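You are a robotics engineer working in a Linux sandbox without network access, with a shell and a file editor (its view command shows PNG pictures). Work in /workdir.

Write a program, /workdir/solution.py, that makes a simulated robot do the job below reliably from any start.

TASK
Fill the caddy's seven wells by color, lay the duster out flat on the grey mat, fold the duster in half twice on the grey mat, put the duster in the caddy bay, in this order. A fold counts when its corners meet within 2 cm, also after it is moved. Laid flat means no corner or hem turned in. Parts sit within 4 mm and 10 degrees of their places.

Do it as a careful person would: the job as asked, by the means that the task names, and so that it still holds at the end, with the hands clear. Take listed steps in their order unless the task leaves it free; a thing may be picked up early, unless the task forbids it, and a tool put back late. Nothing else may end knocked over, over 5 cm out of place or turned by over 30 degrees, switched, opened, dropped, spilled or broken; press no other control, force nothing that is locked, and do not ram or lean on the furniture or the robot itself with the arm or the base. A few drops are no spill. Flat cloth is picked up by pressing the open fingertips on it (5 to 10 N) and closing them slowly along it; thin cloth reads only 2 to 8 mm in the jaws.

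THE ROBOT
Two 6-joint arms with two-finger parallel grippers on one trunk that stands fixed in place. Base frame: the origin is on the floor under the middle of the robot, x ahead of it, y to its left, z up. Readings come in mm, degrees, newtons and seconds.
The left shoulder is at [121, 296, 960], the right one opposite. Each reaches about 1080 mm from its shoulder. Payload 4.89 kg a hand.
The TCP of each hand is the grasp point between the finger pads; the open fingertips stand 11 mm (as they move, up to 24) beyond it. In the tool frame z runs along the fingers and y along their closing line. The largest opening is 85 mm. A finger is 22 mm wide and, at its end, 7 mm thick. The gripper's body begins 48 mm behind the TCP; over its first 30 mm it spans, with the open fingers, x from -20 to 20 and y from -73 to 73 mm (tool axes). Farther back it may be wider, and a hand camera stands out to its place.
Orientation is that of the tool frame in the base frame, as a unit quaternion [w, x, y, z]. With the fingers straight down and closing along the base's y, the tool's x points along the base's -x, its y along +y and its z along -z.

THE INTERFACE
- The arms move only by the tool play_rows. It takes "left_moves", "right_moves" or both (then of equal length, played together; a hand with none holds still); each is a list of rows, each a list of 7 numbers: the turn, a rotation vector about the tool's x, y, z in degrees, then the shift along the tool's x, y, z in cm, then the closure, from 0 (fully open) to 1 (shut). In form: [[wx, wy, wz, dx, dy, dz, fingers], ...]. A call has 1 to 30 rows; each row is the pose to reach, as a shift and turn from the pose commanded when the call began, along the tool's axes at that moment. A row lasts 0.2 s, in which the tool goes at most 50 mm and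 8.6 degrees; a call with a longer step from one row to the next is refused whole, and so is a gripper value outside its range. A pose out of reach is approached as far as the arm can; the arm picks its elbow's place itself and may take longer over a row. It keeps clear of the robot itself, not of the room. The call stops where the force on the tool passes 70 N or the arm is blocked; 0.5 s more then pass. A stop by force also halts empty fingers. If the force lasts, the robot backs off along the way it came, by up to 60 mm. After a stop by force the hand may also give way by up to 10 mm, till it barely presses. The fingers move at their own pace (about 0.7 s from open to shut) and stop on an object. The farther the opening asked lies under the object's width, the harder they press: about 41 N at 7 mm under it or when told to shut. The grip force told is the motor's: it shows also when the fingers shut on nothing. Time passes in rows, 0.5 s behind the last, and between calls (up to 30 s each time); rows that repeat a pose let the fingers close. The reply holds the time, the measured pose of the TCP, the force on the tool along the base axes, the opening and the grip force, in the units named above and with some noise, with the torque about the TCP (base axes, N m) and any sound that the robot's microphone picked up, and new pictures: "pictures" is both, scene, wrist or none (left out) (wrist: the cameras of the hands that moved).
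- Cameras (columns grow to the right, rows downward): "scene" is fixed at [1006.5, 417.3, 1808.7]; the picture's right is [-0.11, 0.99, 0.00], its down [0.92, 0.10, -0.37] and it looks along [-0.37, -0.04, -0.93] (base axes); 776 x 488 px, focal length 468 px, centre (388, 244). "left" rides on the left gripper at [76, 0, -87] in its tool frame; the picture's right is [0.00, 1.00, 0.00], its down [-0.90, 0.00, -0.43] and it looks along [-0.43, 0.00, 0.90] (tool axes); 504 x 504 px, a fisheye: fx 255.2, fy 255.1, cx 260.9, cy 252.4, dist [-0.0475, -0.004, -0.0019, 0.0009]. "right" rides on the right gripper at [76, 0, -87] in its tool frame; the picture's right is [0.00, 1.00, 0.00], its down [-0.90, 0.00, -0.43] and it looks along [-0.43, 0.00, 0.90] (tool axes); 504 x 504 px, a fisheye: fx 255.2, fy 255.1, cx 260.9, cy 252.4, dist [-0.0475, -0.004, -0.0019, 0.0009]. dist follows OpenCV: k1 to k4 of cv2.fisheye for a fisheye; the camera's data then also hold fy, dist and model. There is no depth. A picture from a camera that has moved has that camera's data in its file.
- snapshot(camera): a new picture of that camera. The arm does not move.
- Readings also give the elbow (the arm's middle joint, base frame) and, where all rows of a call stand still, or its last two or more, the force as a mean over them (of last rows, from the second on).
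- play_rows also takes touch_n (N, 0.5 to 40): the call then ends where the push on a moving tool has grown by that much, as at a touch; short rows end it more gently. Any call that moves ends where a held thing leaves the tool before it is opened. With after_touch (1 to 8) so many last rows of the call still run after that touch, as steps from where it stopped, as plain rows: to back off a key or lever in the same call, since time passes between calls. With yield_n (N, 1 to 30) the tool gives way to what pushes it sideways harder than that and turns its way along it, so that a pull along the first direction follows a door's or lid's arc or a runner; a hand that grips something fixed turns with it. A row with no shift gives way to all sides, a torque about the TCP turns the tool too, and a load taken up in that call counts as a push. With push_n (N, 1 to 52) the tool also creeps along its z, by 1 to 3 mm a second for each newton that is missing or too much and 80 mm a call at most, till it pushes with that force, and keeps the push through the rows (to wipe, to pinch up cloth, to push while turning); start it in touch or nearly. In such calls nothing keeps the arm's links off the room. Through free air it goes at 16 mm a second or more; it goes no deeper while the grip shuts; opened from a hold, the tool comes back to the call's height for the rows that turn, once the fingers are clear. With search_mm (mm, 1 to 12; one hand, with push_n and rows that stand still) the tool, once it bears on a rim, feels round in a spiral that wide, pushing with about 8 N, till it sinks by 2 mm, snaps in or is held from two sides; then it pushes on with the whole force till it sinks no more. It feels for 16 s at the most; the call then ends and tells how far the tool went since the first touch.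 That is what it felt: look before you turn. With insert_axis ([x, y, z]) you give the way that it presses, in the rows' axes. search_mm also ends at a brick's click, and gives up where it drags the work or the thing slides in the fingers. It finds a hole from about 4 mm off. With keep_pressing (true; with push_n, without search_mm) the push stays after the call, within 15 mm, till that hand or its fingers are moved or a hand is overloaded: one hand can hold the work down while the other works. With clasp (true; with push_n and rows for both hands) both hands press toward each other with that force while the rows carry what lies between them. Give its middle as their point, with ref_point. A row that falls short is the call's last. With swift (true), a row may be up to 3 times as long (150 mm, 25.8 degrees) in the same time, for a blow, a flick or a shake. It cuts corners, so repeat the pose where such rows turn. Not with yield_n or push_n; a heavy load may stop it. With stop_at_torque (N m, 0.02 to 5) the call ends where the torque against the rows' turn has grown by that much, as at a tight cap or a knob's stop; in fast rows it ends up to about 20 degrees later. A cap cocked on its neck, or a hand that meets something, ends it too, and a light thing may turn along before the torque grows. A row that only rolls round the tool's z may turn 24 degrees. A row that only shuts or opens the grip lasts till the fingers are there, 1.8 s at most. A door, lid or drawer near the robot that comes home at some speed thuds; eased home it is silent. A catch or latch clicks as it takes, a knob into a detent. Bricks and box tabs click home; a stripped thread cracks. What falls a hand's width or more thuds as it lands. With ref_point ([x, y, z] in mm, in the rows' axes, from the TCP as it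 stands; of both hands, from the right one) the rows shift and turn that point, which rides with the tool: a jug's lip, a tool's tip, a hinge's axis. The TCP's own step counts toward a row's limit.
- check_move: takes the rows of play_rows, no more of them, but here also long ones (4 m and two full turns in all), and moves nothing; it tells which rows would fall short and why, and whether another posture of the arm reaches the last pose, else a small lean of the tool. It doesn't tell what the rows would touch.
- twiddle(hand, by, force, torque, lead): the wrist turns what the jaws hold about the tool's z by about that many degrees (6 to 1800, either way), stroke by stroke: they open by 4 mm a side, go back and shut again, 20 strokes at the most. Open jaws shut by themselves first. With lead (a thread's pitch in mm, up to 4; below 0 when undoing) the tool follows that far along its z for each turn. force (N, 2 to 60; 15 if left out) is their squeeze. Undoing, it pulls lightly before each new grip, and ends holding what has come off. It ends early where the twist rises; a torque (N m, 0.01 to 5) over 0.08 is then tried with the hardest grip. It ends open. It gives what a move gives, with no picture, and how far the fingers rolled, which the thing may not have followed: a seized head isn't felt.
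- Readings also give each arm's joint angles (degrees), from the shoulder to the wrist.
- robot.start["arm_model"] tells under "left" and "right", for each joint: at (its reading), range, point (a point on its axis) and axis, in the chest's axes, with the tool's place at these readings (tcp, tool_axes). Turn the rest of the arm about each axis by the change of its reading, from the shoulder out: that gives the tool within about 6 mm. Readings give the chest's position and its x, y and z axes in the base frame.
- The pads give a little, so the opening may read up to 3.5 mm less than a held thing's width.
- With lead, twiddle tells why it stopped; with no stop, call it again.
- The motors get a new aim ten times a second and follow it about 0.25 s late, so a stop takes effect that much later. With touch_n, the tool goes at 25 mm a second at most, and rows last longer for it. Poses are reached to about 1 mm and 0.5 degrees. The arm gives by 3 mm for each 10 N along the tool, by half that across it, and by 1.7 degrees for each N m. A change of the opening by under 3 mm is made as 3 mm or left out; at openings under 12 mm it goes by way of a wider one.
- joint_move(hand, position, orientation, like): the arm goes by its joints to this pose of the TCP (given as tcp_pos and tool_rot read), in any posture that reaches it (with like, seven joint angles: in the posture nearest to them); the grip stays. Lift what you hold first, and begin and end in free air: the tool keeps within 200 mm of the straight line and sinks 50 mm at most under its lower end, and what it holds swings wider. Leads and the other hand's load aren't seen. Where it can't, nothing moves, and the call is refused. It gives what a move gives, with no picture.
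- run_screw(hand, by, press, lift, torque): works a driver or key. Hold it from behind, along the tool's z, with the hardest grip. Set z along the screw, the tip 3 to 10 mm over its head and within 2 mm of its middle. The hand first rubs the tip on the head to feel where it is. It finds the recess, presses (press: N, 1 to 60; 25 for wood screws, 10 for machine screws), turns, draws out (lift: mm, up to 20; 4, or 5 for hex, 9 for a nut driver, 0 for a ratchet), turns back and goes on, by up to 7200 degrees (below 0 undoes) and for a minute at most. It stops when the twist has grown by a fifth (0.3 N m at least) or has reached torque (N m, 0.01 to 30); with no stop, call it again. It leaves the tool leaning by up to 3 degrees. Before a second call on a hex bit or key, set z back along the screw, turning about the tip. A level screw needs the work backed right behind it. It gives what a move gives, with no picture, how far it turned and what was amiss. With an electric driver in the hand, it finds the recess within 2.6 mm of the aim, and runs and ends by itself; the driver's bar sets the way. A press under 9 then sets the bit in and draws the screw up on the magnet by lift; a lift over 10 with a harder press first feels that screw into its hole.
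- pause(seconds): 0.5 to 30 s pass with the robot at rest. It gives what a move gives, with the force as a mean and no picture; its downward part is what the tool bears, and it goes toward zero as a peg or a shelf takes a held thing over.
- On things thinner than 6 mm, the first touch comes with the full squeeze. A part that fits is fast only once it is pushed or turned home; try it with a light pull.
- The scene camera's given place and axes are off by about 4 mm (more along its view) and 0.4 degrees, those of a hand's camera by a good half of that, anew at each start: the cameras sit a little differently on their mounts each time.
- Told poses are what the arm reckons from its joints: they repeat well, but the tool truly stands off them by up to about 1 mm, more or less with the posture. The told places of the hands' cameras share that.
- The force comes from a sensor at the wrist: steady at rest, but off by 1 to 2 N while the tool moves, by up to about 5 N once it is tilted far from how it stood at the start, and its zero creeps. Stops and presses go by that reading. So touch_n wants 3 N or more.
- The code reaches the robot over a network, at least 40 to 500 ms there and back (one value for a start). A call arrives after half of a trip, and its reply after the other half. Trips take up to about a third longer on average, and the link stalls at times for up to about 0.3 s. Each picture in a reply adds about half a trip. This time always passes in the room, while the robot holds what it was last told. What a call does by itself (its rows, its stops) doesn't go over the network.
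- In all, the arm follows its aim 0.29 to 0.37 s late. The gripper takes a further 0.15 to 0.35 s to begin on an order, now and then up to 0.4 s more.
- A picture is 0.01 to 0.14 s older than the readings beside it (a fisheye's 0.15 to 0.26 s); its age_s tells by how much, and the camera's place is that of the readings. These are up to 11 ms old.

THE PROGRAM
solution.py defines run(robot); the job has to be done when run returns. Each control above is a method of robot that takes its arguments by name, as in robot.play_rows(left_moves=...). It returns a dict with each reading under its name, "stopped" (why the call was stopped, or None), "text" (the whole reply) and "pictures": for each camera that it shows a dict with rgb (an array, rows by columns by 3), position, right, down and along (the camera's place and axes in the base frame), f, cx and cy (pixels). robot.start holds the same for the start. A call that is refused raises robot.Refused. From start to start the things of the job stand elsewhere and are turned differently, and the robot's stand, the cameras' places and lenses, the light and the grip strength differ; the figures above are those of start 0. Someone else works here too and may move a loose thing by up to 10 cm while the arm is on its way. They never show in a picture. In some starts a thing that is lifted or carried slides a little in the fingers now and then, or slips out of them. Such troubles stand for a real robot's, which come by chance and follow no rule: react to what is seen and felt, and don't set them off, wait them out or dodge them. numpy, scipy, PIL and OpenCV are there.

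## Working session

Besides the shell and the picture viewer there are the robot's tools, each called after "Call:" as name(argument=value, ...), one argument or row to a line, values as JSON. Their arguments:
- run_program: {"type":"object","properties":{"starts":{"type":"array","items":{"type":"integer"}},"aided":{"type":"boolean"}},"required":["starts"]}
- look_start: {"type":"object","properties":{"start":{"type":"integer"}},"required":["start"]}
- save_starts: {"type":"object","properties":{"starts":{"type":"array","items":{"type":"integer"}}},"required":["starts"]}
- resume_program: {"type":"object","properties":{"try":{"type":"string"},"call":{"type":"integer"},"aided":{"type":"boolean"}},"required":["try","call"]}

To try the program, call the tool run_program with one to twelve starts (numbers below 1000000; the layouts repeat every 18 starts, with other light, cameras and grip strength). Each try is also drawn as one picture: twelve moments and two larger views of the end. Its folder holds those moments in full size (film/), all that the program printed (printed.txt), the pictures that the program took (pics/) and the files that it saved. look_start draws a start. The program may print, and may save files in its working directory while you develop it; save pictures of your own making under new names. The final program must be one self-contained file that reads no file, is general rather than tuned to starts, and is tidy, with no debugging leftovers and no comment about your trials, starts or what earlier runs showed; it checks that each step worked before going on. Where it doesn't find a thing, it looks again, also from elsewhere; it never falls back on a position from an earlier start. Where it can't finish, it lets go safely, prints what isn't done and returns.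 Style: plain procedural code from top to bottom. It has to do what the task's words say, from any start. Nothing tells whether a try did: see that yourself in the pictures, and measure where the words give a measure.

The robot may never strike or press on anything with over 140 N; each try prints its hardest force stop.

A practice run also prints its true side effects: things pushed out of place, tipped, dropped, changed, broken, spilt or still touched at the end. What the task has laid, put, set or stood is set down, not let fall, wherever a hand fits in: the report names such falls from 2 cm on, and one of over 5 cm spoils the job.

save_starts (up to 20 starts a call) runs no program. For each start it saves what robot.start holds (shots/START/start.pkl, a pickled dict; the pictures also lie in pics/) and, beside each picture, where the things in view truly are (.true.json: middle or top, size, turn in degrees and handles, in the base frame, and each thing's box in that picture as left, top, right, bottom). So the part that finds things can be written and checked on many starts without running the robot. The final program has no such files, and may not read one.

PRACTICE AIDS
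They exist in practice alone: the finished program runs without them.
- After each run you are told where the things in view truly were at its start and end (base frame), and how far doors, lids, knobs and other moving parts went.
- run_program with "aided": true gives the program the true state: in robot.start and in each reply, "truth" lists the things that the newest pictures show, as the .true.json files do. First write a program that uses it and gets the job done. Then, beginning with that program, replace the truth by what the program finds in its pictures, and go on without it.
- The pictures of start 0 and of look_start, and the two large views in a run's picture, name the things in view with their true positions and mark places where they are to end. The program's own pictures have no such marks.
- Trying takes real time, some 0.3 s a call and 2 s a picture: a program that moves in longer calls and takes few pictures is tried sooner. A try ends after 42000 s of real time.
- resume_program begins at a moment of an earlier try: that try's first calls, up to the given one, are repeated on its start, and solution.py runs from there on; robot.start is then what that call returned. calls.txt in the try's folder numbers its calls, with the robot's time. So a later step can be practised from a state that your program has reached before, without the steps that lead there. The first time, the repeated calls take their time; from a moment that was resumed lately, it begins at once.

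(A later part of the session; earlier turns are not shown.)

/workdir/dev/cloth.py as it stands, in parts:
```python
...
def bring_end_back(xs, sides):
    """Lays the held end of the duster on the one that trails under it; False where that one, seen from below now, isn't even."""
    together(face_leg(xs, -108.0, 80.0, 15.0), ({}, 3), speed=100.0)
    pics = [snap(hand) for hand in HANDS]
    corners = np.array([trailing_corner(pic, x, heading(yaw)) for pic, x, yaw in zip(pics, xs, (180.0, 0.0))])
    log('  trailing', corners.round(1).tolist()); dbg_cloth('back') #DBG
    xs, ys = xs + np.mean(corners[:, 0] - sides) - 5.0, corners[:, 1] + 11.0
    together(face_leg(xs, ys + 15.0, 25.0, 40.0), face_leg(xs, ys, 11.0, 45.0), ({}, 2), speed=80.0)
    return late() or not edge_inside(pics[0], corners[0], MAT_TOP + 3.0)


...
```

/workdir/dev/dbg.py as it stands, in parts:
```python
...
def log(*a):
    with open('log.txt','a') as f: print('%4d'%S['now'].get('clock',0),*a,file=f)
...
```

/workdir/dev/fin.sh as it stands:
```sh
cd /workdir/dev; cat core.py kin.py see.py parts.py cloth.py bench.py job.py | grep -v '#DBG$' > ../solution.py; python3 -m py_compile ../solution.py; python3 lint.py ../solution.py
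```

Call:
run_program(
  starts=[246,247,248,249,250,251,252,253,254,255,256,257],
  aided=true,
)

```text
start 246: the program ran to its end; ended at 568 s after 245 calls; force stops 0; side effects: none; picture: runs/163_start246/film.png
truly, at the start (base frame, mm): paint pot middle [1041.0, -430.0, 746.0], turned -14.0 degrees; paint pot middle [968.0, -416.0, 746.0], turned 100.0 degrees; paint pot middle [967.0, -336.0, 746.0], turned -107.0 degrees; wax stick middle [985.0, -276.0, 745.0], turned -5.0 degrees; wax stick middle [842.0, -351.0, 745.0], turned -118.0 degrees; wax stick middle [900.0, -352.0, 745.0], turned 67.0 degrees; wax stick middle [842.0, -272.0, 745.0], turned -175.0 degrees; duster middle [660.0, -335.0, 734.0], its own corners [[606.0, -266.0, 721.0], [552.0, -324.0, 721.0], [778.0, -352.0, 722.0], [774.0, -263.0, 722.0]], 36% lying open; grey mat top [798.0, -25.0, 722.0], turned -90.0 degrees; caddy bay top [686.0, -533.0, 726.0], turned -90.0 degrees; touch-up caddy middle [748.0, -533.0, 738.0], turned -90.0 degrees; work shorts middle [768.0, 330.0, 746.0], its own corners (two of the hem, then the upper outer ends) [[845.0, 302.0, 721.0], [668.0, 294.0, 721.0], [779.0, 334.0, 741.0], [789.0, 305.0, 748.0]], the middle of its top edge [840.0, 289.0, 744.0], 21% lying open
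truly, at the end (base frame, mm): paint pot middle [881.0, -464.0, 752.0], turned -14.0 degrees; paint pot middle [880.0, -533.0, 752.0], turned 94.0 degrees; paint pot middle [880.0, -600.0, 752.0], turned -125.0 degrees; wax stick middle [816.0, -458.0, 751.0], turned -17.0 degrees; wax stick middle [817.0, -508.0, 751.0], turned -130.0 degrees; wax stick middle [816.0, -557.0, 751.0], turned 49.0 degrees; wax stick middle [816.0, -607.0, 751.0], turned 162.0 degrees; duster middle [685.0, -536.0, 729.0], its own corners [[761.0, -474.0, 727.0], [758.0, -472.0, 727.0], [759.0, -466.0, 727.0], [754.0, -468.0, 728.0]], 26% lying open; grey mat top [798.0, -25.0, 722.0], turned -90.0 degrees; caddy bay top [686.0, -533.0, 726.0], turned -90.0 degrees

start 247: the program ran to its end; ended at 596 s after 268 calls; force stops 0; side effects: none; picture: runs/163_start247/film.png
truly, at the start (base frame, mm): paint pot middle [918.0, 485.0, 746.0], turned 63.0 degrees; paint pot middle [1021.0, 385.0, 746.0], turned 161.0 degrees; paint pot middle [913.0, 379.0, 746.0], turned 136.0 degrees; wax stick middle [815.0, 363.0, 745.0], turned -50.0 degrees; wax stick middle [863.0, 449.0, 745.0], turned 92.0 degrees; wax stick middle [769.0, 385.0, 745.0], turned -51.0 degrees; wax stick middle [809.0, 424.0, 745.0], turned -178.0 degrees; duster middle [693.0, 235.0, 735.0], its own corners [[622.0, 258.0, 721.0], [614.0, 168.0, 720.0], [805.0, 282.0, 722.0], [725.0, 358.0, 722.0]], 35% lying open; grey mat top [582.0, 547.0, 722.0], turned -45.0 degrees; caddy bay top [862.0, 108.0, 726.0], turned -45.0 degrees; work shorts middle [310.0, 776.0, 746.0], its own corners (two of the hem, then the upper outer ends) [[384.0, 811.0, 721.0], [265.0, 680.0, 721.0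], [314.0, 787.0, 741.0], [342.0, 773.0, 748.0]], the middle of its top edge [389.0, 798.0, 744.0], 21% lying open
truly, at the end (base frame, mm): paint pot middle [951.0, 294.0, 752.0], turned 51.0 degrees; paint pot middle [999.0, 246.0, 752.0], turned 154.0 degrees; paint pot middle [1048.0, 198.0, 752.0], turned 130.0 degrees; wax stick middle [901.0, 254.0, 751.0], turned -54.0 degrees; wax stick middle [937.0, 218.0, 751.0], turned 73.0 degrees; wax stick middle [972.0, 183.0, 751.0], turned -69.0 degrees; wax stick middle [1007.0, 147.0, 751.0], turned 163.0 degrees; duster middle [860.0, 111.0, 729.0], its own corners [[854.0, 208.0, 728.0], [854.0, 208.0, 736.0], [867.0, 212.0, 727.0], [864.0, 209.0, 727.0]], 26% lying open; grey mat top [582.0, 547.0, 722.0], turned -45.0 degrees; caddy bay top [862.0, 108.0, 726.0], turned -45.0 degrees; folded work shorts middle [71.0, 1007.0, 744.0], turned -44.0 degrees; folded work shorts middle [63.0, 1006.0, 728.0], turned -46.0 degrees; work shorts middle [310.0, 776.0, 746.0], its own corners (two of the hem, then the upper outer ends) [[384.0, 811.0, 721.0], [265.0, 680.0, 721.0], [314.0, 787.0, 741.0], [342.0, 773.0, 748.0]], the middle of its top edge [389.0, 798.0, 744.0], 21% lying open

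start 248: the program ran to its end; ended at 978 s after 415 calls; force stops 0; side effects: none; picture: runs/163_start248/film.png
truly, at the start (base frame, mm): paint pot middle [988.0, -287.0, 746.0], turned 8.0 degrees; paint pot middle [1055.0, -306.0, 746.0], turned -9.0 degrees; paint pot middle [923.0, -250.0, 746.0], turned -110.0 degrees; wax stick middle [827.0, -295.0, 745.0], turned -34.0 degrees; wax stick middle [942.0, -407.0, 745.0], turned 156.0 degrees; wax stick middle [900.0, -335.0, 745.0], turned -41.0 degrees; wax stick middle [866.0, -264.0, 745.0], turned -91.0 degrees; duster middle [675.0, -315.0, 734.0], its own corners [[666.0, -255.0, 721.0], [585.0, -308.0, 720.0], [796.0, -339.0, 721.0], [762.0, -219.0, 725.0]], 34% lying open; grey mat top [798.0, -25.0, 722.0], turned -90.0 degrees; caddy bay top [686.0, -533.0, 726.0], turned -90.0 degrees
truly, at the end (base frame, mm): paint pot middle [879.0, -465.0, 752.0], turned -4.0 degrees; paint pot middle [879.0, -533.0, 752.0], turned -33.0 degrees; paint pot middle [879.0, -601.0, 752.0], turned -128.0 degrees; wax stick middle [815.0, -458.0, 751.0], turned -48.0 degrees; wax stick middle [816.0, -509.0, 751.0], turned 150.0 degrees; wax stick middle [816.0, -558.0, 751.0], turned -59.0 degrees; wax stick middle [816.0, -609.0, 751.0], turned -116.0 degrees; duster middle [686.0, -530.0, 729.0], its own corners [[753.0, -459.0, 727.0], [758.0, -459.0, 727.0], [758.0, -459.0, 731.0], [755.0, -461.0, 727.0]], 26% lying open; grey mat top [798.0, -25.0, 722.0], turned -90.0 degrees; caddy bay top [686.0, -533.0, 726.0], turned -90.0 degrees

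start 249: the program ran to its end; ended at 625 s after 299 calls; force stops 0; side effects: none; picture: runs/163_start249/film.png
truly, at the start (base frame, mm): paint pot middle [890.0, -378.0, 746.0], turned -28.0 degrees; paint pot middle [978.0, -368.0, 746.0], turned 137.0 degrees; paint pot middle [961.0, -300.0, 746.0], turned 168.0 degrees; wax stick middle [1068.0, -219.0, 745.0], turned 138.0 degrees; wax stick middle [936.0, -242.0, 745.0], turned -168.0 degrees; wax stick middle [1013.0, -471.0, 745.0], turned -151.0 degrees; wax stick middle [836.0, -300.0, 745.0], turned -41.0 degrees; duster middle [681.0, -345.0, 735.0], its own corners [[651.0, -284.0, 721.0], [570.0, -345.0, 721.0], [791.0, -365.0, 721.0], [773.0, -251.0, 722.0]], 35% lying open; grey mat top [798.0, -25.0, 722.0], turned -90.0 degrees; caddy bay top [686.0, -533.0, 726.0], turned -90.0 degrees; touch-up caddy middle [748.0, -533.0, 738.0], turned -90.0 degrees; work shorts middle [768.0, 330.0, 746.0], its own corners (two of the hem, then the upper outer ends) [[845.0, 302.0, 721.0], [668.0, 294.0, 721.0], [779.0, 334.0, 741.0], [789.0, 305.0, 748.0]], the middle of its top edge [840.0, 289.0, 744.0], 21% lying open
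truly, at the end (base frame, mm): paint pot middle [880.0, -465.0, 752.0], turned -34.0 degrees; paint pot middle [881.0, -533.0, 752.0], turned 125.0 degrees; paint pot middle [880.0, -601.0, 752.0], turned 148.0 degrees; wax stick middle [816.0, -458.0, 751.0], turned 139.0 degrees; wax stick middle [816.0, -509.0, 751.0], turned -95.0 degrees; wax stick middle [816.0, -558.0, 751.0], turned -163.0 degrees; wax stick middle [816.0, -608.0, 751.0], turned -58.0 degrees; duster middle [685.0, -535.0, 729.0], its own corners [[759.0, -469.0, 727.0], [758.0, -470.0, 728.0], [750.0, -461.0, 728.0], [752.0, -462.0, 737.0]], 27% lying open; grey mat top [798.0, -25.0, 722.0], turned -90.0 degrees; caddy bay top [686.0, -533.0, 726.0], turned -90.0 degrees

start 250: the program ran to its end; ended at 920 s after 364 calls; force stops 0; side effects: none; picture: runs/163_start250/film.png
truly, at the start (base frame, mm): paint pot middle [891.0, -264.0, 746.0], turned 147.0 degrees; paint pot middle [972.0, -308.0, 746.0], turned -97.0 degrees; paint pot middle [1021.0, -219.0, 746.0], turned 138.0 degrees; wax stick middle [950.0, -381.0, 745.0], turned -38.0 degrees; wax stick middle [960.0, -441.0, 745.0], turned 1.0 degrees; wax stick middle [875.0, -202.0, 745.0], turned -125.0 degrees; wax stick middle [955.0, -223.0, 745.0], turned -73.0 degrees; duster middle [698.0, -271.0, 735.0], its own corners [[681.0, -230.0, 721.0], [599.0, -257.0, 721.0], [819.0, -298.0, 721.0], [796.0, -195.0, 721.0]], 33% lying open; grey mat top [798.0, 25.0, 722.0], turned -90.0 degrees; caddy bay top [686.0, -483.0, 726.0], turned -90.0 degrees; touch-up caddy middle [748.0, -483.0, 738.0], turned -90.0 degrees; work shorts middle [768.0, 380.0, 746.0], its own corners (two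 of the hem, then the upper outer ends) [[845.0, 352.0, 721.0], [668.0, 344.0, 721.0], [779.0, 384.0, 741.0], [789.0, 355.0, 748.0]], the middle of its top edge [840.0, 339.0, 744.0], 21% lying open
truly, at the end (base frame, mm): paint pot middle [880.0, -415.0, 752.0], turned 135.0 degrees; paint pot middle [880.0, -483.0, 752.0], turned -108.0 degrees; paint pot middle [881.0, -550.0, 752.0], turned 120.0 degrees; wax stick middle [817.0, -408.0, 751.0], turned -44.0 degrees; wax stick middle [817.0, -458.0, 751.0], turned 1.0 degrees; wax stick middle [816.0, -508.0, 751.0], turned -150.0 degrees; wax stick middle [817.0, -558.0, 751.0], turned -97.0 degrees; duster middle [686.0, -479.0, 729.0], its own corners [[760.0, -415.0, 729.0], [749.0, -406.0, 729.0], [751.0, -408.0, 729.0], [761.0, -413.0, 730.0]], 26% lying open; grey mat top [798.0, 25.0, 722.0], turned -90.0 degrees; caddy bay top [686.0, -483.0, 726.0], turned -90.0 degrees; touch-up caddy middle [748.0, -483.0, 738.0], turned -90.0 degrees

start 251: the program ran to its end; ended at 559 s after 249 calls; force stops 0; side effects: none; picture: runs/163_start251/film.png
truly, at the start (base frame, mm): paint pot middle [833.0, 389.0, 746.0], turned -99.0 degrees; paint pot middle [912.0, 368.0, 746.0], turned 2.0 degrees; paint pot middle [917.0, 500.0, 746.0], turned -123.0 degrees; wax stick middle [863.0, 464.0, 745.0], turned -153.0 degrees; wax stick middle [904.0, 440.0, 745.0], turned -104.0 degrees; wax stick middle [1037.0, 457.0, 745.0], turned 47.0 degrees; wax stick middle [990.0, 476.0, 745.0], turned 53.0 degrees; duster middle [696.0, 246.0, 734.0], its own corners [[641.0, 277.0, 721.0], [607.0, 188.0, 721.0], [794.0, 305.0, 722.0], [713.0, 374.0, 722.0]], 35% lying open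; grey mat top [582.0, 547.0, 722.0], turned -45.0 degrees; caddy bay top [862.0, 108.0, 726.0], turned -45.0 degrees; touch-up caddy middle [906.0, 152.0, 738.0], turned -45.0 degrees
truly, at the end (base frame, mm): paint pot middle [950.0, 295.0, 752.0], turned -110.0 degrees; paint pot middle [999.0, 246.0, 752.0], turned -3.0 degrees; paint pot middle [1047.0, 198.0, 752.0], turned -135.0 degrees; wax stick middle [901.0, 254.0, 751.0], turned -165.0 degrees; wax stick middle [936.0, 219.0, 751.0], turned -122.0 degrees; wax stick middle [971.0, 183.0, 751.0], turned 17.0 degrees; wax stick middle [1007.0, 148.0, 751.0], turned 35.0 degrees; duster middle [862.0, 109.0, 729.0], its own corners [[860.0, 208.0, 728.0], [861.0, 209.0, 729.0], [869.0, 209.0, 727.0], [866.0, 206.0, 728.0]], 27% lying open; grey mat top [582.0, 547.0, 722.0], turned -45.0 degrees; caddy bay top [862.0, 108.0, 726.0], turned -45.0 degrees; folded work shorts middle [71.0, 1007.0, 744.0], turned -44.0 degrees; folded work shorts middle [63.0, 1006.0, 728.0], turned -46.0 degrees; work shorts middle [310.0, 776.0, 746.0], its own corners (two of the hem, then the upper outer ends) [[384.0, 811.0, 721.0], [265.0, 680.0, 721.0], [314.0, 787.0, 741.0], [342.0, 773.0, 748.0]], the middle of its top edge [389.0, 799.0, 744.0], 21% lying open

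start 252: the program ran to its end; ended at 592 s after 257 calls; force stops 0; side effects: none; picture: runs/163_start252/film.png
truly, at the start (base frame, mm): paint pot middle [902.0, 544.0, 746.0], turned -174.0 degrees; paint pot middle [1018.0, 430.0, 746.0], turned 88.0 degrees; paint pot middle [834.0, 450.0, 746.0], turned -53.0 degrees; wax stick middle [976.0, 555.0, 745.0], turned -111.0 degrees; wax stick middle [899.0, 426.0, 745.0], turned 79.0 degrees; wax stick middle [957.0, 597.0, 745.0], turned 116.0 degrees; wax stick middle [907.0, 341.0, 745.0], turned 9.0 degrees; duster middle [750.0, 270.0, 736.0], its own corners [[678.0, 295.0, 721.0], [650.0, 208.0, 721.0], [849.0, 327.0, 722.0], [785.0, 398.0, 722.0]], 35% lying open; grey mat top [582.0, 547.0, 722.0], turned -45.0 degrees; caddy bay top [862.0, 108.0, 726.0], turned -45.0 degrees
truly, at the end (base frame, mm): paint pot middle [952.0, 294.0, 752.0], turned 168.0 degrees; paint pot middle [1000.0, 246.0, 752.0], turned 76.0 degrees; paint pot middle [1047.0, 198.0, 752.0], turned -66.0 degrees; wax stick middle [902.0, 254.0, 751.0], turned -146.0 degrees; wax stick middle [936.0, 218.0, 751.0], turned 61.0 degrees; wax stick middle [971.0, 183.0, 751.0], turned 104.0 degrees; wax stick middle [1007.0, 148.0, 751.0], turned -9.0 degrees; duster middle [862.0, 109.0, 729.0], its own corners [[856.0, 206.0, 728.0], [857.0, 206.0, 734.0], [872.0, 209.0, 727.0], [869.0, 205.0, 728.0]], 27% lying open; grey mat top [582.0, 547.0, 722.0], turned -45.0 degrees; caddy bay top [862.0, 108.0, 726.0], turned -45.0 degrees; folded work shorts middle [71.0, 1007.0, 744.0], turned -44.0 degrees; folded work shorts middle [63.0, 1006.0, 728.0], turned -46.0 degrees; work shorts middle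 [310.0, 776.0, 746.0], its own corners (two of the hem, then the upper outer ends) [[384.0, 811.0, 721.0], [265.0, 680.0, 721.0], [314.0, 787.0, 741.0], [342.0, 773.0, 748.0]], the middle of its top edge [389.0, 798.0, 744.0], 21% lying open

start 253: the program ran to its end; ended at 506 s after 245 calls; force stops 0; side effects: none; picture: runs/163_start253/film.png
truly, at the start (base frame, mm): paint pot middle [1038.0, -258.0, 746.0], turned 143.0 degrees; paint pot middle [924.0, -332.0, 746.0], turned -59.0 degrees; paint pot middle [851.0, -309.0, 746.0], turned 107.0 degrees; wax stick middle [900.0, -214.0, 745.0], turned -147.0 degrees; wax stick middle [949.0, -224.0, 745.0], turned -159.0 degrees; wax stick middle [1002.0, -322.0, 745.0], turned 23.0 degrees; wax stick middle [954.0, -394.0, 745.0], turned -109.0 degrees; duster middle [661.0, -273.0, 737.0], its own corners [[633.0, -238.0, 721.0], [553.0, -273.0, 721.0], [793.0, -291.0, 721.0], [759.0, -189.0, 722.0]], 32% lying open; grey mat top [798.0, 25.0, 722.0], turned -90.0 degrees; caddy bay top [686.0, -483.0, 726.0], turned -90.0 degrees; touch-up caddy middle [748.0, -483.0, 738.0], turned -90.0 degrees
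truly, at the end (base frame, mm): paint pot middle [880.0, -414.0, 752.0], turned 125.0 degrees; paint pot middle [880.0, -483.0, 752.0], turned -70.0 degrees; paint pot middle [879.0, -550.0, 752.0], turned 95.0 degrees; wax stick middle [816.0, -408.0, 751.0], turned -159.0 degrees; wax stick middle [816.0, -458.0, 751.0], turned -170.0 degrees; wax stick middle [816.0, -508.0, 751.0], turned 11.0 degrees; wax stick middle [816.0, -558.0, 751.0], turned -121.0 degrees; duster middle [687.0, -481.0, 729.0], its own corners [[755.0, -413.0, 728.0], [761.0, -415.0, 730.0], [766.0, -413.0, 736.0], [754.0, -415.0, 727.0]], 27% lying open; grey mat top [798.0, 25.0, 722.0], turned -90.0 degrees; caddy bay top [686.0, -483.0, 726.0], turned -90.0 degrees; touch-up caddy middle [748.0, -483.0, 738.0], turned -90.0 degrees

start 254: the program ran to its end; ended at 548 s after 255 calls; force stops 0; side effects: none; picture: runs/163_start254/film.png
truly, at the start (base frame, mm): paint pot middle [976.0, 505.0, 746.0], turned -54.0 degrees; paint pot middle [882.0, 413.0, 746.0], turned -129.0 degrees; paint pot middle [1037.0, 422.0, 746.0], turned 6.0 degrees; wax stick middle [801.0, 396.0, 745.0], turned -110.0 degrees; wax stick middle [822.0, 462.0, 745.0], turned 156.0 degrees; wax stick middle [890.0, 506.0, 745.0], turned -163.0 degrees; wax stick middle [864.0, 334.0, 745.0], turned 61.0 degrees; duster middle [702.0, 249.0, 734.0], its own corners [[645.0, 282.0, 721.0], [618.0, 176.0, 721.0], [809.0, 311.0, 722.0], [704.0, 382.0, 722.0]], 36% lying open; grey mat top [582.0, 547.0, 722.0], turned -45.0 degrees; caddy bay top [862.0, 108.0, 726.0], turned -45.0 degrees; work shorts middle [310.0, 776.0, 746.0], its own corners (two of the hem,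 then the upper outer ends) [[384.0, 811.0, 721.0], [265.0, 680.0, 721.0], [314.0, 787.0, 741.0], [342.0, 773.0, 748.0]], the middle of its top edge [389.0, 798.0, 744.0], 21% lying open
truly, at the end (base frame, mm): paint pot middle [952.0, 295.0, 752.0], turned -66.0 degrees; paint pot middle [1001.0, 246.0, 752.0], turned -141.0 degrees; paint pot middle [1049.0, 198.0, 752.0], turned 1.0 degrees; wax stick middle [901.0, 254.0, 751.0], turned -122.0 degrees; wax stick middle [937.0, 218.0, 751.0], turned 138.0 degrees; wax stick middle [972.0, 184.0, 751.0], turned 173.0 degrees; wax stick middle [1007.0, 149.0, 751.0], turned 50.0 degrees; duster middle [863.0, 108.0, 729.0], its own corners [[861.0, 206.0, 728.0], [860.0, 206.0, 730.0], [870.0, 208.0, 727.0], [866.0, 206.0, 728.0]], 27% lying open; grey mat top [582.0, 547.0, 722.0], turned -45.0 degrees; caddy bay top [862.0, 108.0, 726.0], turned -45.0 degrees; folded work shorts middle [71.0, 1007.0, 744.0], turned -44.0 degrees; folded work shorts middle [63.0, 1006.0, 728.0], turned -46.0 degrees; work shorts middle [310.0, 776.0, 746.0], its own corners (two of the hem, then the upper outer ends) [[384.0, 811.0, 721.0], [265.0, 680.0, 721.0], [314.0, 787.0, 741.0], [342.0, 773.0, 748.0]], the middle of its top edge [389.0, 798.0, 744.0], 21% lying open

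start 255: the program ran to its end; ended at 1251 s after 551 calls; force stops 0; side effects: none; picture: runs/163_start255/film.png
truly, at the start (base frame, mm): paint pot middle [931.0, -249.0, 746.0], turned -151.0 degrees; paint pot middle [926.0, -325.0, 746.0], turned 73.0 degrees; paint pot middle [1018.0, -252.0, 746.0], turned 13.0 degrees; wax stick middle [869.0, -263.0, 745.0], turned -116.0 degrees; wax stick middle [827.0, -264.0, 745.0], turned -18.0 degrees; wax stick middle [1026.0, -364.0, 745.0], turned 45.0 degrees; wax stick middle [830.0, -346.0, 745.0], turned -105.0 degrees; duster middle [654.0, -272.0, 735.0], its own corners [[638.0, -208.0, 721.0], [557.0, -256.0, 721.0], [773.0, -309.0, 721.0], [727.0, -180.0, 722.0]], 32% lying open; grey mat top [798.0, 25.0, 722.0], turned -90.0 degrees; caddy bay top [686.0, -483.0, 726.0], turned -90.0 degrees; touch-up caddy middle [748.0, -483.0, 738.0], turned -90.0 degrees
truly, at the end (base frame, mm): paint pot middle [880.0, -414.0, 752.0], turned -165.0 degrees; paint pot middle [881.0, -483.0, 752.0], turned 61.0 degrees; paint pot middle [882.0, -551.0, 752.0], turned -11.0 degrees; wax stick middle [815.0, -408.0, 751.0], turned -128.0 degrees; wax stick middle [816.0, -457.0, 751.0], turned -37.0 degrees; wax stick middle [817.0, -508.0, 751.0], turned 33.0 degrees; wax stick middle [816.0, -557.0, 751.0], turned -122.0 degrees; duster middle [686.0, -485.0, 729.0], its own corners [[752.0, -411.0, 732.0], [758.0, -421.0, 727.0], [760.0, -422.0, 727.0], [753.0, -412.0, 733.0]], 27% lying open; grey mat top [798.0, 25.0, 722.0], turned -90.0 degrees; caddy bay top [686.0, -483.0, 726.0], turned -90.0 degrees; touch-up caddy middle [748.0, -483.0, 738.0], turned -90.0 degrees

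start 256: the program ran to its end; ended at 539 s after 249 calls; force stops 0; side effects: none; picture: runs/163_start256/film.png
truly, at the start (base frame, mm): paint pot middle [943.0, 476.0, 746.0], turned 171.0 degrees; paint pot middle [767.0, 414.0, 746.0], turned -110.0 degrees; paint pot middle [876.0, 512.0, 746.0], turned -42.0 degrees; wax stick middle [897.0, 418.0, 745.0], turned -79.0 degrees; wax stick middle [1024.0, 444.0, 745.0], turned -57.0 degrees; wax stick middle [818.0, 451.0, 745.0], turned 143.0 degrees; wax stick middle [993.0, 343.0, 745.0], turned 149.0 degrees; duster middle [702.0, 254.0, 734.0], its own corners [[618.0, 275.0, 721.0], [609.0, 188.0, 721.0], [796.0, 315.0, 721.0], [699.0, 380.0, 728.0]], 37% lying open; grey mat top [582.0, 547.0, 722.0], turned -45.0 degrees; caddy bay top [862.0, 108.0, 726.0], turned -45.0 degrees; work shorts middle [310.0, 776.0, 746.0], its own corners (two of the hem, then the upper outer ends) [[384.0, 811.0, 721.0], [265.0, 680.0, 721.0], [314.0, 787.0, 741.0], [342.0, 773.0, 748.0]], the middle of its top edge [389.0, 798.0, 744.0], 21% lying open
truly, at the end (base frame, mm): paint pot middle [951.0, 293.0, 752.0], turned 159.0 degrees; paint pot middle [1000.0, 245.0, 752.0], turned -121.0 degrees; paint pot middle [1047.0, 198.0, 752.0], turned -60.0 degrees; wax stick middle [901.0, 253.0, 751.0], turned -91.0 degrees; wax stick middle [936.0, 217.0, 751.0], turned -69.0 degrees; wax stick middle [972.0, 183.0, 751.0], turned 126.0 degrees; wax stick middle [1007.0, 147.0, 751.0], turned 137.0 degrees; duster middle [861.0, 111.0, 729.0], its own corners [[857.0, 208.0, 728.0], [857.0, 209.0, 729.0], [870.0, 210.0, 727.0], [867.0, 208.0, 730.0]], 26% lying open; grey mat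 top [582.0, 547.0, 722.0], turned -45.0 degrees; caddy bay top [862.0, 108.0, 726.0], turned -45.0 degrees; folded work shorts middle [71.0, 1007.0, 744.0], turned -44.0 degrees; folded work shorts middle [63.0, 1006.0, 728.0], turned -46.0 degrees; work shorts middle [310.0, 776.0, 746.0], its own corners (two of the hem, then the upper outer ends) [[384.0, 811.0, 721.0], [265.0, 680.0, 721.0], [314.0, 787.0, 741.0], [342.0, 773.0, 748.0]], the middle of its top edge [389.0, 798.0, 744.0], 21% lying open

start 257: the program ran to its end; ended at 608 s after 249 calls; force stops 0; side effects: none; picture: runs/163_start257/film.png
truly, at the start (base frame, mm): paint pot middle [936.0, 420.0, 746.0], turned 73.0 degrees; paint pot middle [863.0, 345.0, 746.0], turned -86.0 degrees; paint pot middle [847.0, 467.0, 746.0], turned -79.0 degrees; wax stick middle [1041.0, 483.0, 745.0], turned 9.0 degrees; wax stick middle [928.0, 497.0, 745.0], turned 20.0 degrees; wax stick middle [898.0, 585.0, 745.0], turned -138.0 degrees; wax stick middle [793.0, 375.0, 745.0], turned -44.0 degrees; duster middle [707.0, 240.0, 736.0], its own corners [[630.0, 251.0, 721.0], [630.0, 160.0, 721.0], [795.0, 314.0, 721.0], [693.0, 366.0, 722.0]], 36% lying open; grey mat top [582.0, 547.0, 722.0], turned -45.0 degrees; caddy bay top [862.0, 108.0, 726.0], turned -45.0 degrees; work shorts middle [310.0, 776.0, 746.0], its own corners (two of the hem, then the upper outer ends) [[384.0, 811.0, 721.0], [265.0, 680.0, 721.0], [314.0, 787.0, 741.0], [342.0, 773.0, 748.0]], the middle of its top edge [389.0, 798.0, 744.0], 21% lying open
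truly, at the end (base frame, mm): paint pot middle [951.0, 293.0, 752.0], turned 60.0 degrees; paint pot middle [999.0, 245.0, 752.0], turned -89.0 degrees; paint pot middle [1048.0, 196.0, 752.0], turned -92.0 degrees; wax stick middle [901.0, 252.0, 751.0], turned -21.0 degrees; wax stick middle [936.0, 218.0, 751.0], turned 2.0 degrees; wax stick middle [971.0, 183.0, 751.0], turned -163.0 degrees; wax stick middle [1007.0, 147.0, 751.0], turned -57.0 degrees; duster middle [862.0, 110.0, 729.0], its own corners [[860.0, 208.0, 731.0], [861.0, 208.0, 731.0], [870.0, 208.0, 727.0], [868.0, 208.0, 727.0]], 27% lying open; grey mat top [582.0, 547.0, 722.0], turned -45.0 degrees; caddy bay top [862.0, 108.0, 726.0], turned -45.0 degrees; folded work shorts middle [71.0, 1007.0, 744.0], turned -44.0 degrees; folded work shorts middle [63.0, 1006.0, 728.0], turned -46.0 degrees; work shorts middle [310.0, 776.0, 746.0], its own corners (two of the hem, then the upper outer ends) [[384.0, 811.0, 721.0], [265.0, 680.0, 721.0], [314.0, 787.0, 741.0], [342.0, 773.0, 748.0]], the middle of its top edge [389.0, 798.0, 744.0], 21% lying open
```

```bash
cd /workdir/dev; W=1100 python3 st.py 163
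```

```text
246 H # bench [-0.3 -0.9] 0.19 36 d 75 L2.1 97(3) #b5 F 51/p23 #e6.3 # over [22. 25.] # faces [2.0, 2.0] 2.8 #e5.8 27/a14 #e7.0 P27/a14 # fold seen 0.0 21.5 s2.9>2.3 B26/a9 # bay [146. 150. 153. 152.] [-75.88 -81.54] [84.85 74.37] #e6.5 #DONE
247 D # bench [3.4 0.9] -0.01 35 d 68 L2.8 99(4) #b4 F 49/p17 #e7.0 # over [19. 21.] SHORT SHORT # faces [2.2, 2.2] 2.8 #e7.0 27/a15 #e5.4 P27/a15 # fold seen 2.5 21.5 s3.6>3.6 B26/a16 # bay [153. 154. 155. 150.] [-77.62 -80.85] [79.93 79.06] #e6.4 #DONE
248 H # bench [-1.8 0.9] -0.13 34 d 79 L4.6 95(12) L4.2 98(8) #b9 F 50/p31 L2.3 52 L4.3 SHORT 63 L5.0 98(11) #i11 97(6) #b5 F 51/p14 #e6.3 # over [19. 21.] # faces [2.0, 2.0] 2.8 #e6.1 27/a8 #e6.5 P27/a8 # fold seen 1.0 21.5 s8.4>3.6 B26/a6 # bay [152. 153. 153. 148.] [-76.78 -78.26] [78.21 77.74] #e8.1 #DONE
249 H # bench [-0.8 0.8] -0.29 36 d 74 L2.2 99(7) #b3 F 50/p23 #e5.6 # over [20. 22.] # faces [2.5, 2.5] 2.8 #e6.3 26/a21 #e6.3 P26/a21 # fold seen 2.5 21.5 s3.2>3.2 B27/a14 # bay [152. 151. 151. 148.] [-74.94 -78.98] [80.82 78.02] #e6.4 #DONE
250 H # bench [ 0.4 -0.8] 0.32 33 d d 44 L7.3 49 L4.8 52 L7.4 95(22) L2.9 96(25) #i24 96(16) L4.7 98(8) #b8 F 51/p9 #e6.4 # over [17. 19.] # faces [2.4, 2.4] 2.8 #e6.1 27/a16 #e6.3 P27/a16 # fold seen 0.5 21.5 s3.1>3.1 B26/a14 # bay [153. 153. 156. 148.] [-79.74 -82.51] [75.25 77.48] #e5.5 #DONE
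251 D # bench [ 0.2 -0.2] 0.1 35 d 54 L8.0 99(6) #b4 F 51/p15 #e7.0 # over [19. 19.] SHORT # faces [2.5, 2.5] 2.8 #e6.7 27/a12 #e5.7 P27/a12 # fold seen 1.0 21.5 s3.1>2.8 B27/a9 # bay [151. 152. 155. 152.] [-76.51 -78.57] [80.37 78.43] #e6.1 #DONE
252 D # bench [2.2 1.6] -0.43 35 d 77 L2.4 99(6) #b4 F 49/p26 #e5.9 # over [26. 18.] SHORT # faces [2.0, 2.4] 2.8 #e6.2 26/a15 #e5.7 P26/a15 # fold seen 2.0 21.5 s3.3>2.9 B27/a16 # bay [151. 154. 156. 151.] [-76.82 -79.47] [80.93 78.48] #e5.9 #DONE
253 H # bench [-0.4 -0.9] 0.08 32 d 77 L2.7 96(7) #b8 F 50/p12 #e5.9 # over [25. 20.] # faces [1.9, 1.9] 2.8 #e6.5 27/a14 #e7.1 P27/a14 # fold seen -0.5 21.5 s3.1>2.9 B27/a15 # bay [150. 155. 163. 147.] [-80.38 -79.93] [80.55 84.96] #e8.0 #DONE
254 D # bench [ 3. -0.1] 0.1 36 d 74 L2.6 99(7) #b7 F 49/p14 #e6.9 # over [20. 17.] SHORT # faces [1.9, 1.9] 2.8 #e7.5 26/a12 #e5.3 P26/a12 # fold seen 2.5 21.5 s2.7>2.4 B27/a10 # bay [153. 154. 155. 151.] [-74.08 -81.13] [81.89 75.86] #e6.0 #DONE
255 H # bench [-0.6 0.3] -0.27 32 d 78 L2.2 100(4) #b3 F 50/p21 #e7.1 # over [12. 17.] # faces [1.9, 2.4] 2.8 #e6.0 27/a11 #e7.1 P27/a11 # fold seen 4.0 21.5 s0.0>0.0 27/a17 #e6.6 P27/a17 # fold seen 2.5 24.5 s6.5>1.6 26/a25 #e6.9 P26/a25 # fold seen -3.5 27.5 s1.9>1.9 22/a23 d 33 # rope 323 d 33 # rope 340 # stretch 46 L5.0 71 L9.3 85 L3.0 85 L4.7 89 L2.2 100(6) #b4 F 49/p10 #e7.3 # over [20. 20.] # faces [2.4, 2.4] 2.8 #e6.6 26/a20 #e6.1 P26/a20 # fold seen 1.5 21.5 s4.9>2.7 B27/a14 # bay [150. 153. 154. 148.] [-72.91 -82.89] [81.07 75.11] #e6.3 #DONE
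256 D # bench [2.7 0.5] -0.17 37 d 76 L3.1 98(6) #b9 F 49/p8 #e3.8 # over [17. 20.] SHORT # faces [2.0, 2.8] 2.8 #e7.4 27/a15 #e6.4 P27/a15 # fold seen 1.5 21.5 s4.1>3.6 B26/a13 # bay [153. 156. 160. 149.] [-76.37 -82.13] [80.57 77.87] #e5.9 #DONE
257 D # bench [-0.5 0.1] 0.07 36 d 72 L3.0 99(4) #b5 F 51/p11 #e7.5 # over [18. 20.] SHORT # faces [2.5, 2.5] 2.8 #e6.6 24/a12 #e5.6 P24/a12 # fold seen 1.0 21.5 s3.6>3.1 B27/a10 # bay [153. 152. 155. 148.] [-75.78 -77.39] [79.44 79.4 ] #e6.3 #DONE
```

```bash
cd /workdir/dev; cat > t84.py <<'E'
import glob,re,sys,numpy as np
for r in sys.argv[1:]:
  for d in sorted(glob.glob('/workdir/runs/%s_start*'%r)):
    s=int(d.split('start')[1]); L=open(d+'/log.txt').read().split('\n'); st=None
    for l in L:
        C=np.array(re.findall(r'\((-?\d+),(-?\d+),(-?\d+)\)',l),int)
        if 'TRUE flat' in l: st='f'; F=C; o='%d %s'%(s,'HD'[s%18 in (0,2,4,5,8,11,13,17)])
        elif 'TRUE survey' in l and st=='f':
            k=np.argsort(C[:,1]); n=sorted(k[:2],key=lambda i:C[i,2]); f=[j for i in n for j in k[2:] if abs(i-j)!=2]; st='d'
            if len(f)!=2: st=None; continue
            v=lambda a,b:'(%3d %3d %3d)'%tuple(C[a]-C[b])
            o+=' dbl near'+v(n[1],n[0])+' far'+v(f[1],f[0])
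        elif 'TRUE gripped' in l and st=='d' and len(C): o+=' grip'+v(n[1],n[0])
        elif 'TRUE packet' in l and st=='d': 
            o+=' P rel far0:'+v(f[1],f[0])+v(n[1],f[0])+v(n[0],f[0])+' '+l.split('all')[1].split()[0]; st='p'
        elif 'TRUE stowed' in l and st=='p': o+=' B'+l.split('all')[1].split()[0]; print(o); st=None
E
python3 t84.py 159 160 163
```

```text
222 H dbl near(  4   0  18) far(-14  21  12) grip(  3  -1   1) P rel far0:( -1  -2  -1)(  3 -10  10)( -1 -11   0) 14 B17
224 D dbl near(  0   0   2) far(  0  -4   9) grip( -1   0   0) P rel far0:( -2   0  -1)( -9  -8   3)(-10 -10   0) 13 B29
225 H dbl near( -4  -2   5) far( -6   2   5) grip( -4   0   1) P rel far0:( -6  -2  -2)( -8  -8   2)( -3 -11  -2) 11 B11
226 H dbl near( -3  -3   1) far( -6  -8   7) grip( -4  -2   2) P rel far0:( -3   1  -6)( -5  -9   8)( -2  -9   6) 17 B13
227 D dbl near(-10   8  10) far(  2   4  15) grip( -9   5  -3) P rel far0:( -2  -2  -1)(  3 -13   5)(  9 -21  -1) 22 B16
229 D dbl near( -7   5   0) far( -9  -3   3) grip( -5   4  -3) P rel far0:( -4   1  -1)( -5  -5   6)(  1  -8   8) 13 B33
229 D dbl near( -6  -6   6) far( -5  -9   3) grip( -2  -7   7) P rel far0:( -4  15   0)( -4  -2   7)(  1   0   2) 18 B8
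230 H dbl near( -8   2   2) far( -9   4  10) grip( -7   0   1) P rel far0:( -5  -1  -2)( -4  -8   0)(  2  -9  -1) 10 B23
230 H dbl near(-10 -16  27) far( -6  -7  12) grip(-13  13  -1) P rel far0:( -5  -1  -1)( -1  21  23)(  7   1   0) 32 B28
231 H dbl near( -3  -6  10) far(-22  -2   7) grip( -1  -2   1) P rel far0:( -9   3   0)(-12  -3   4)( -9  -3   0) 12 B8
232 H dbl near( -5   3   2) far(-16  11  13) grip( -5   2   0) P rel far0:(-13 -14  -2)(-19 -12  -2)(-13 -19  -2) 23 B20
235 H dbl near(  5  -7   4) far( -7  -9   1) grip(  6  -7   6) P rel far0:( -8   8   0)( -9 -12   8)(-10  -9   5) 21 B12
237 H dbl near( -5   7   2) far(-10  11  -3) grip( -1   2  -1) P rel far0:( -2  -1  -1)( -8  -7   6)( -6 -10   7) 13 B12
240 H dbl near(  1   1   7) far( -4   3   2) grip(  0   2  -1) P rel far0:( -5   1  -1)( -3  -9   0)( -2 -14  -1) 15 B13
246 H dbl near( -1   0  23) far( -4   1   2) grip( -1   3  -1) P rel far0:( -2   0  -1)( -6  -8   3)( -3 -14  -1) 14 B9
247 D dbl near( -7  -7  14) far( -1   4   7) grip( -6   1   1) P rel far0:( -2   0   0)(  2 -12   7)(  6 -13   0) 15 B16
248 H dbl near( -4  -2  10) far(  2  -6  13) grip( -1   1   0) P rel far0:( -1  -1  -2)( -8  -3   2)( -6  -6  -2) 8 B6
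249 H dbl near( -8  -6  21) far( -1   5   2) grip(-10   1   0) P rel far0:( -1  -3  -1)( -1 -16   6)(  8 -20  -1) 21 B14
250 H dbl near( -8   4   2) far( -3  -2   0) grip( -7   2  -1) P rel far0:(  2  -1   0)(  3 -10  -1)( 10 -14  -1) 16 B14
251 D dbl near( -7  -2  14) far( -6   3   7) grip( -7   2   0) P rel far0:( -3  -1  -1)( -6  -8   1)(  1 -12  -1) 12 B9
252 D dbl near( -4  -5  26) far( -2   3   9) grip( -6   1   1) P rel far0:( -3  -3  -1)(  1 -15   4)(  5 -15  -1) 15 B16
253 H dbl near( -6  -5  10) far(  1  -3   1) grip( -6  -3   2) P rel far0:(  2   1  -1)( -8  -7   6)( -3  -7   2) 14 B15
254 D dbl near(  1  -3  14) far( -5   3   4) grip(  0   0   1) P rel far0:( -5  -1  -1)( -4 -10   1)( -2 -12  -1) 12 B10
255 H dbl near( -9   5   2) far( -3  -2   1) grip(-11   3  -1) P rel far0:( -2   1   0)(  2  -9   7)(  8 -14   9) 20 B14
256 D dbl near( -7  -3   5) far(  0   2   8) grip( -5   0   1) P rel far0:( -1  -1  -4)(  0 -14  -4)(  4 -15  -4) 15 B13
257 D dbl near( -5  -1  10) far( -2   1   1) grip( -6   0   0) P rel far0:(  0   1   0)( -1 -10   3)(  3 -11   0) 12 B10
```

```bash
cd /workdir/dev; sed -i "s/o+=' B'+l.split('all')\[1\].split()\[0\]/o+=' B'+v(f[1],f[0])+v(n[1],f[0])+v(n[0],f[0])+l.split('all')[1].split()[0]/" t84.py; python3 t84.py 160 163 | cut -c1-6,66-
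```

```text
235 H rel far0:( -8   8   0)( -9 -12   8)(-10  -9   5) 21 B(  3   5  -1)( -1   7  10)(  0   8   5)12
237 H rel far0:( -2  -1  -1)( -8  -7   6)( -6 -10   7) 13 B(  2   2   0)( -5  -2   7)( -8  -1   7)12
240 H rel far0:( -5   1  -1)( -3  -9   0)( -2 -14  -1) 15 B(  2   6  -1)( -6  -4   2)( -8  -1   0)13
246 H rel far0:( -2   0  -1)( -6  -8   3)( -3 -14  -1) 14 B(  2   3   0)( -4  -4   1)( -6   1   0)9
247 D rel far0:( -2   0   0)(  2 -12   7)(  6 -13   0) 15 B(  0   4   0)( -7  -8   9)( -7  -8   1)16
248 H rel far0:( -1  -1  -2)( -8  -3   2)( -6  -6  -2) 8 B(  2   2   0)(  0   5   4)(  0   5   0)6
249 H rel far0:( -1  -3  -1)( -1 -16   6)(  8 -20  -1) 21 B( -1   1  -1)( -8  -6   9)( -9  -8   0)14
250 H rel far0:(  2  -1   0)(  3 -10  -1)( 10 -14  -1) 16 B(  2  -1  -1)( -7 -12  -1)( -5 -10  -1)14
251 D rel far0:( -3  -1  -1)( -6  -8   1)(  1 -12  -1) 12 B(  0   5  -1)( -5  -1   1)( -5  -3   0)9
252 D rel far0:( -3  -3  -1)(  1 -15   4)(  5 -15  -1) 15 B( -1   5  -1)(-10  -7   6)(-10  -8   0)16
253 H rel far0:(  2   1  -1)( -8  -7   6)( -3  -7   2) 14 B(  2  -1  -1)(  0  11   8)(  2   6   2)15
254 D rel far0:( -5  -1  -1)( -4 -10   1)( -2 -12  -1) 12 B(  1   5  -1)( -4  -4   2)( -4  -3   0)10
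255 H rel far0:( -2   1   0)(  2  -9   7)(  8 -14   9) 20 B(  1   2   0)( -9  -5   6)(-10  -6   5)14
256 D rel far0:( -1  -1  -4)(  0 -14  -4)(  4 -15  -4) 15 B(  1   4  -3)( -8  -6  -1)( -7  -7  -2)13
257 D rel far0:(  0   1   0)( -1 -10   3)(  3 -11   0) 12 B(  1   2   0)( -5  -5   4)( -6  -5   4)10
```

```bash
cd /workdir/dev; sed -i 's/corners\[:, 1\] + 11.0/corners[:, 1] + 14.0/' cloth.py; grep -n "corners\[:, 1\] + " cloth.py; sh fin.sh; cp ../solution.py final_1.txt; grep -n "log(\|dbg\|V\.\|V\[" ../solution.py
```

```text
766:    xs, ys = xs + np.mean(corners[:, 0] - sides) - 5.0, corners[:, 1] + 14.0
unused []
arity play 134
arity play 1057
1759 lines, longest 145
270:    return np.log(rgb + 25.0)
```

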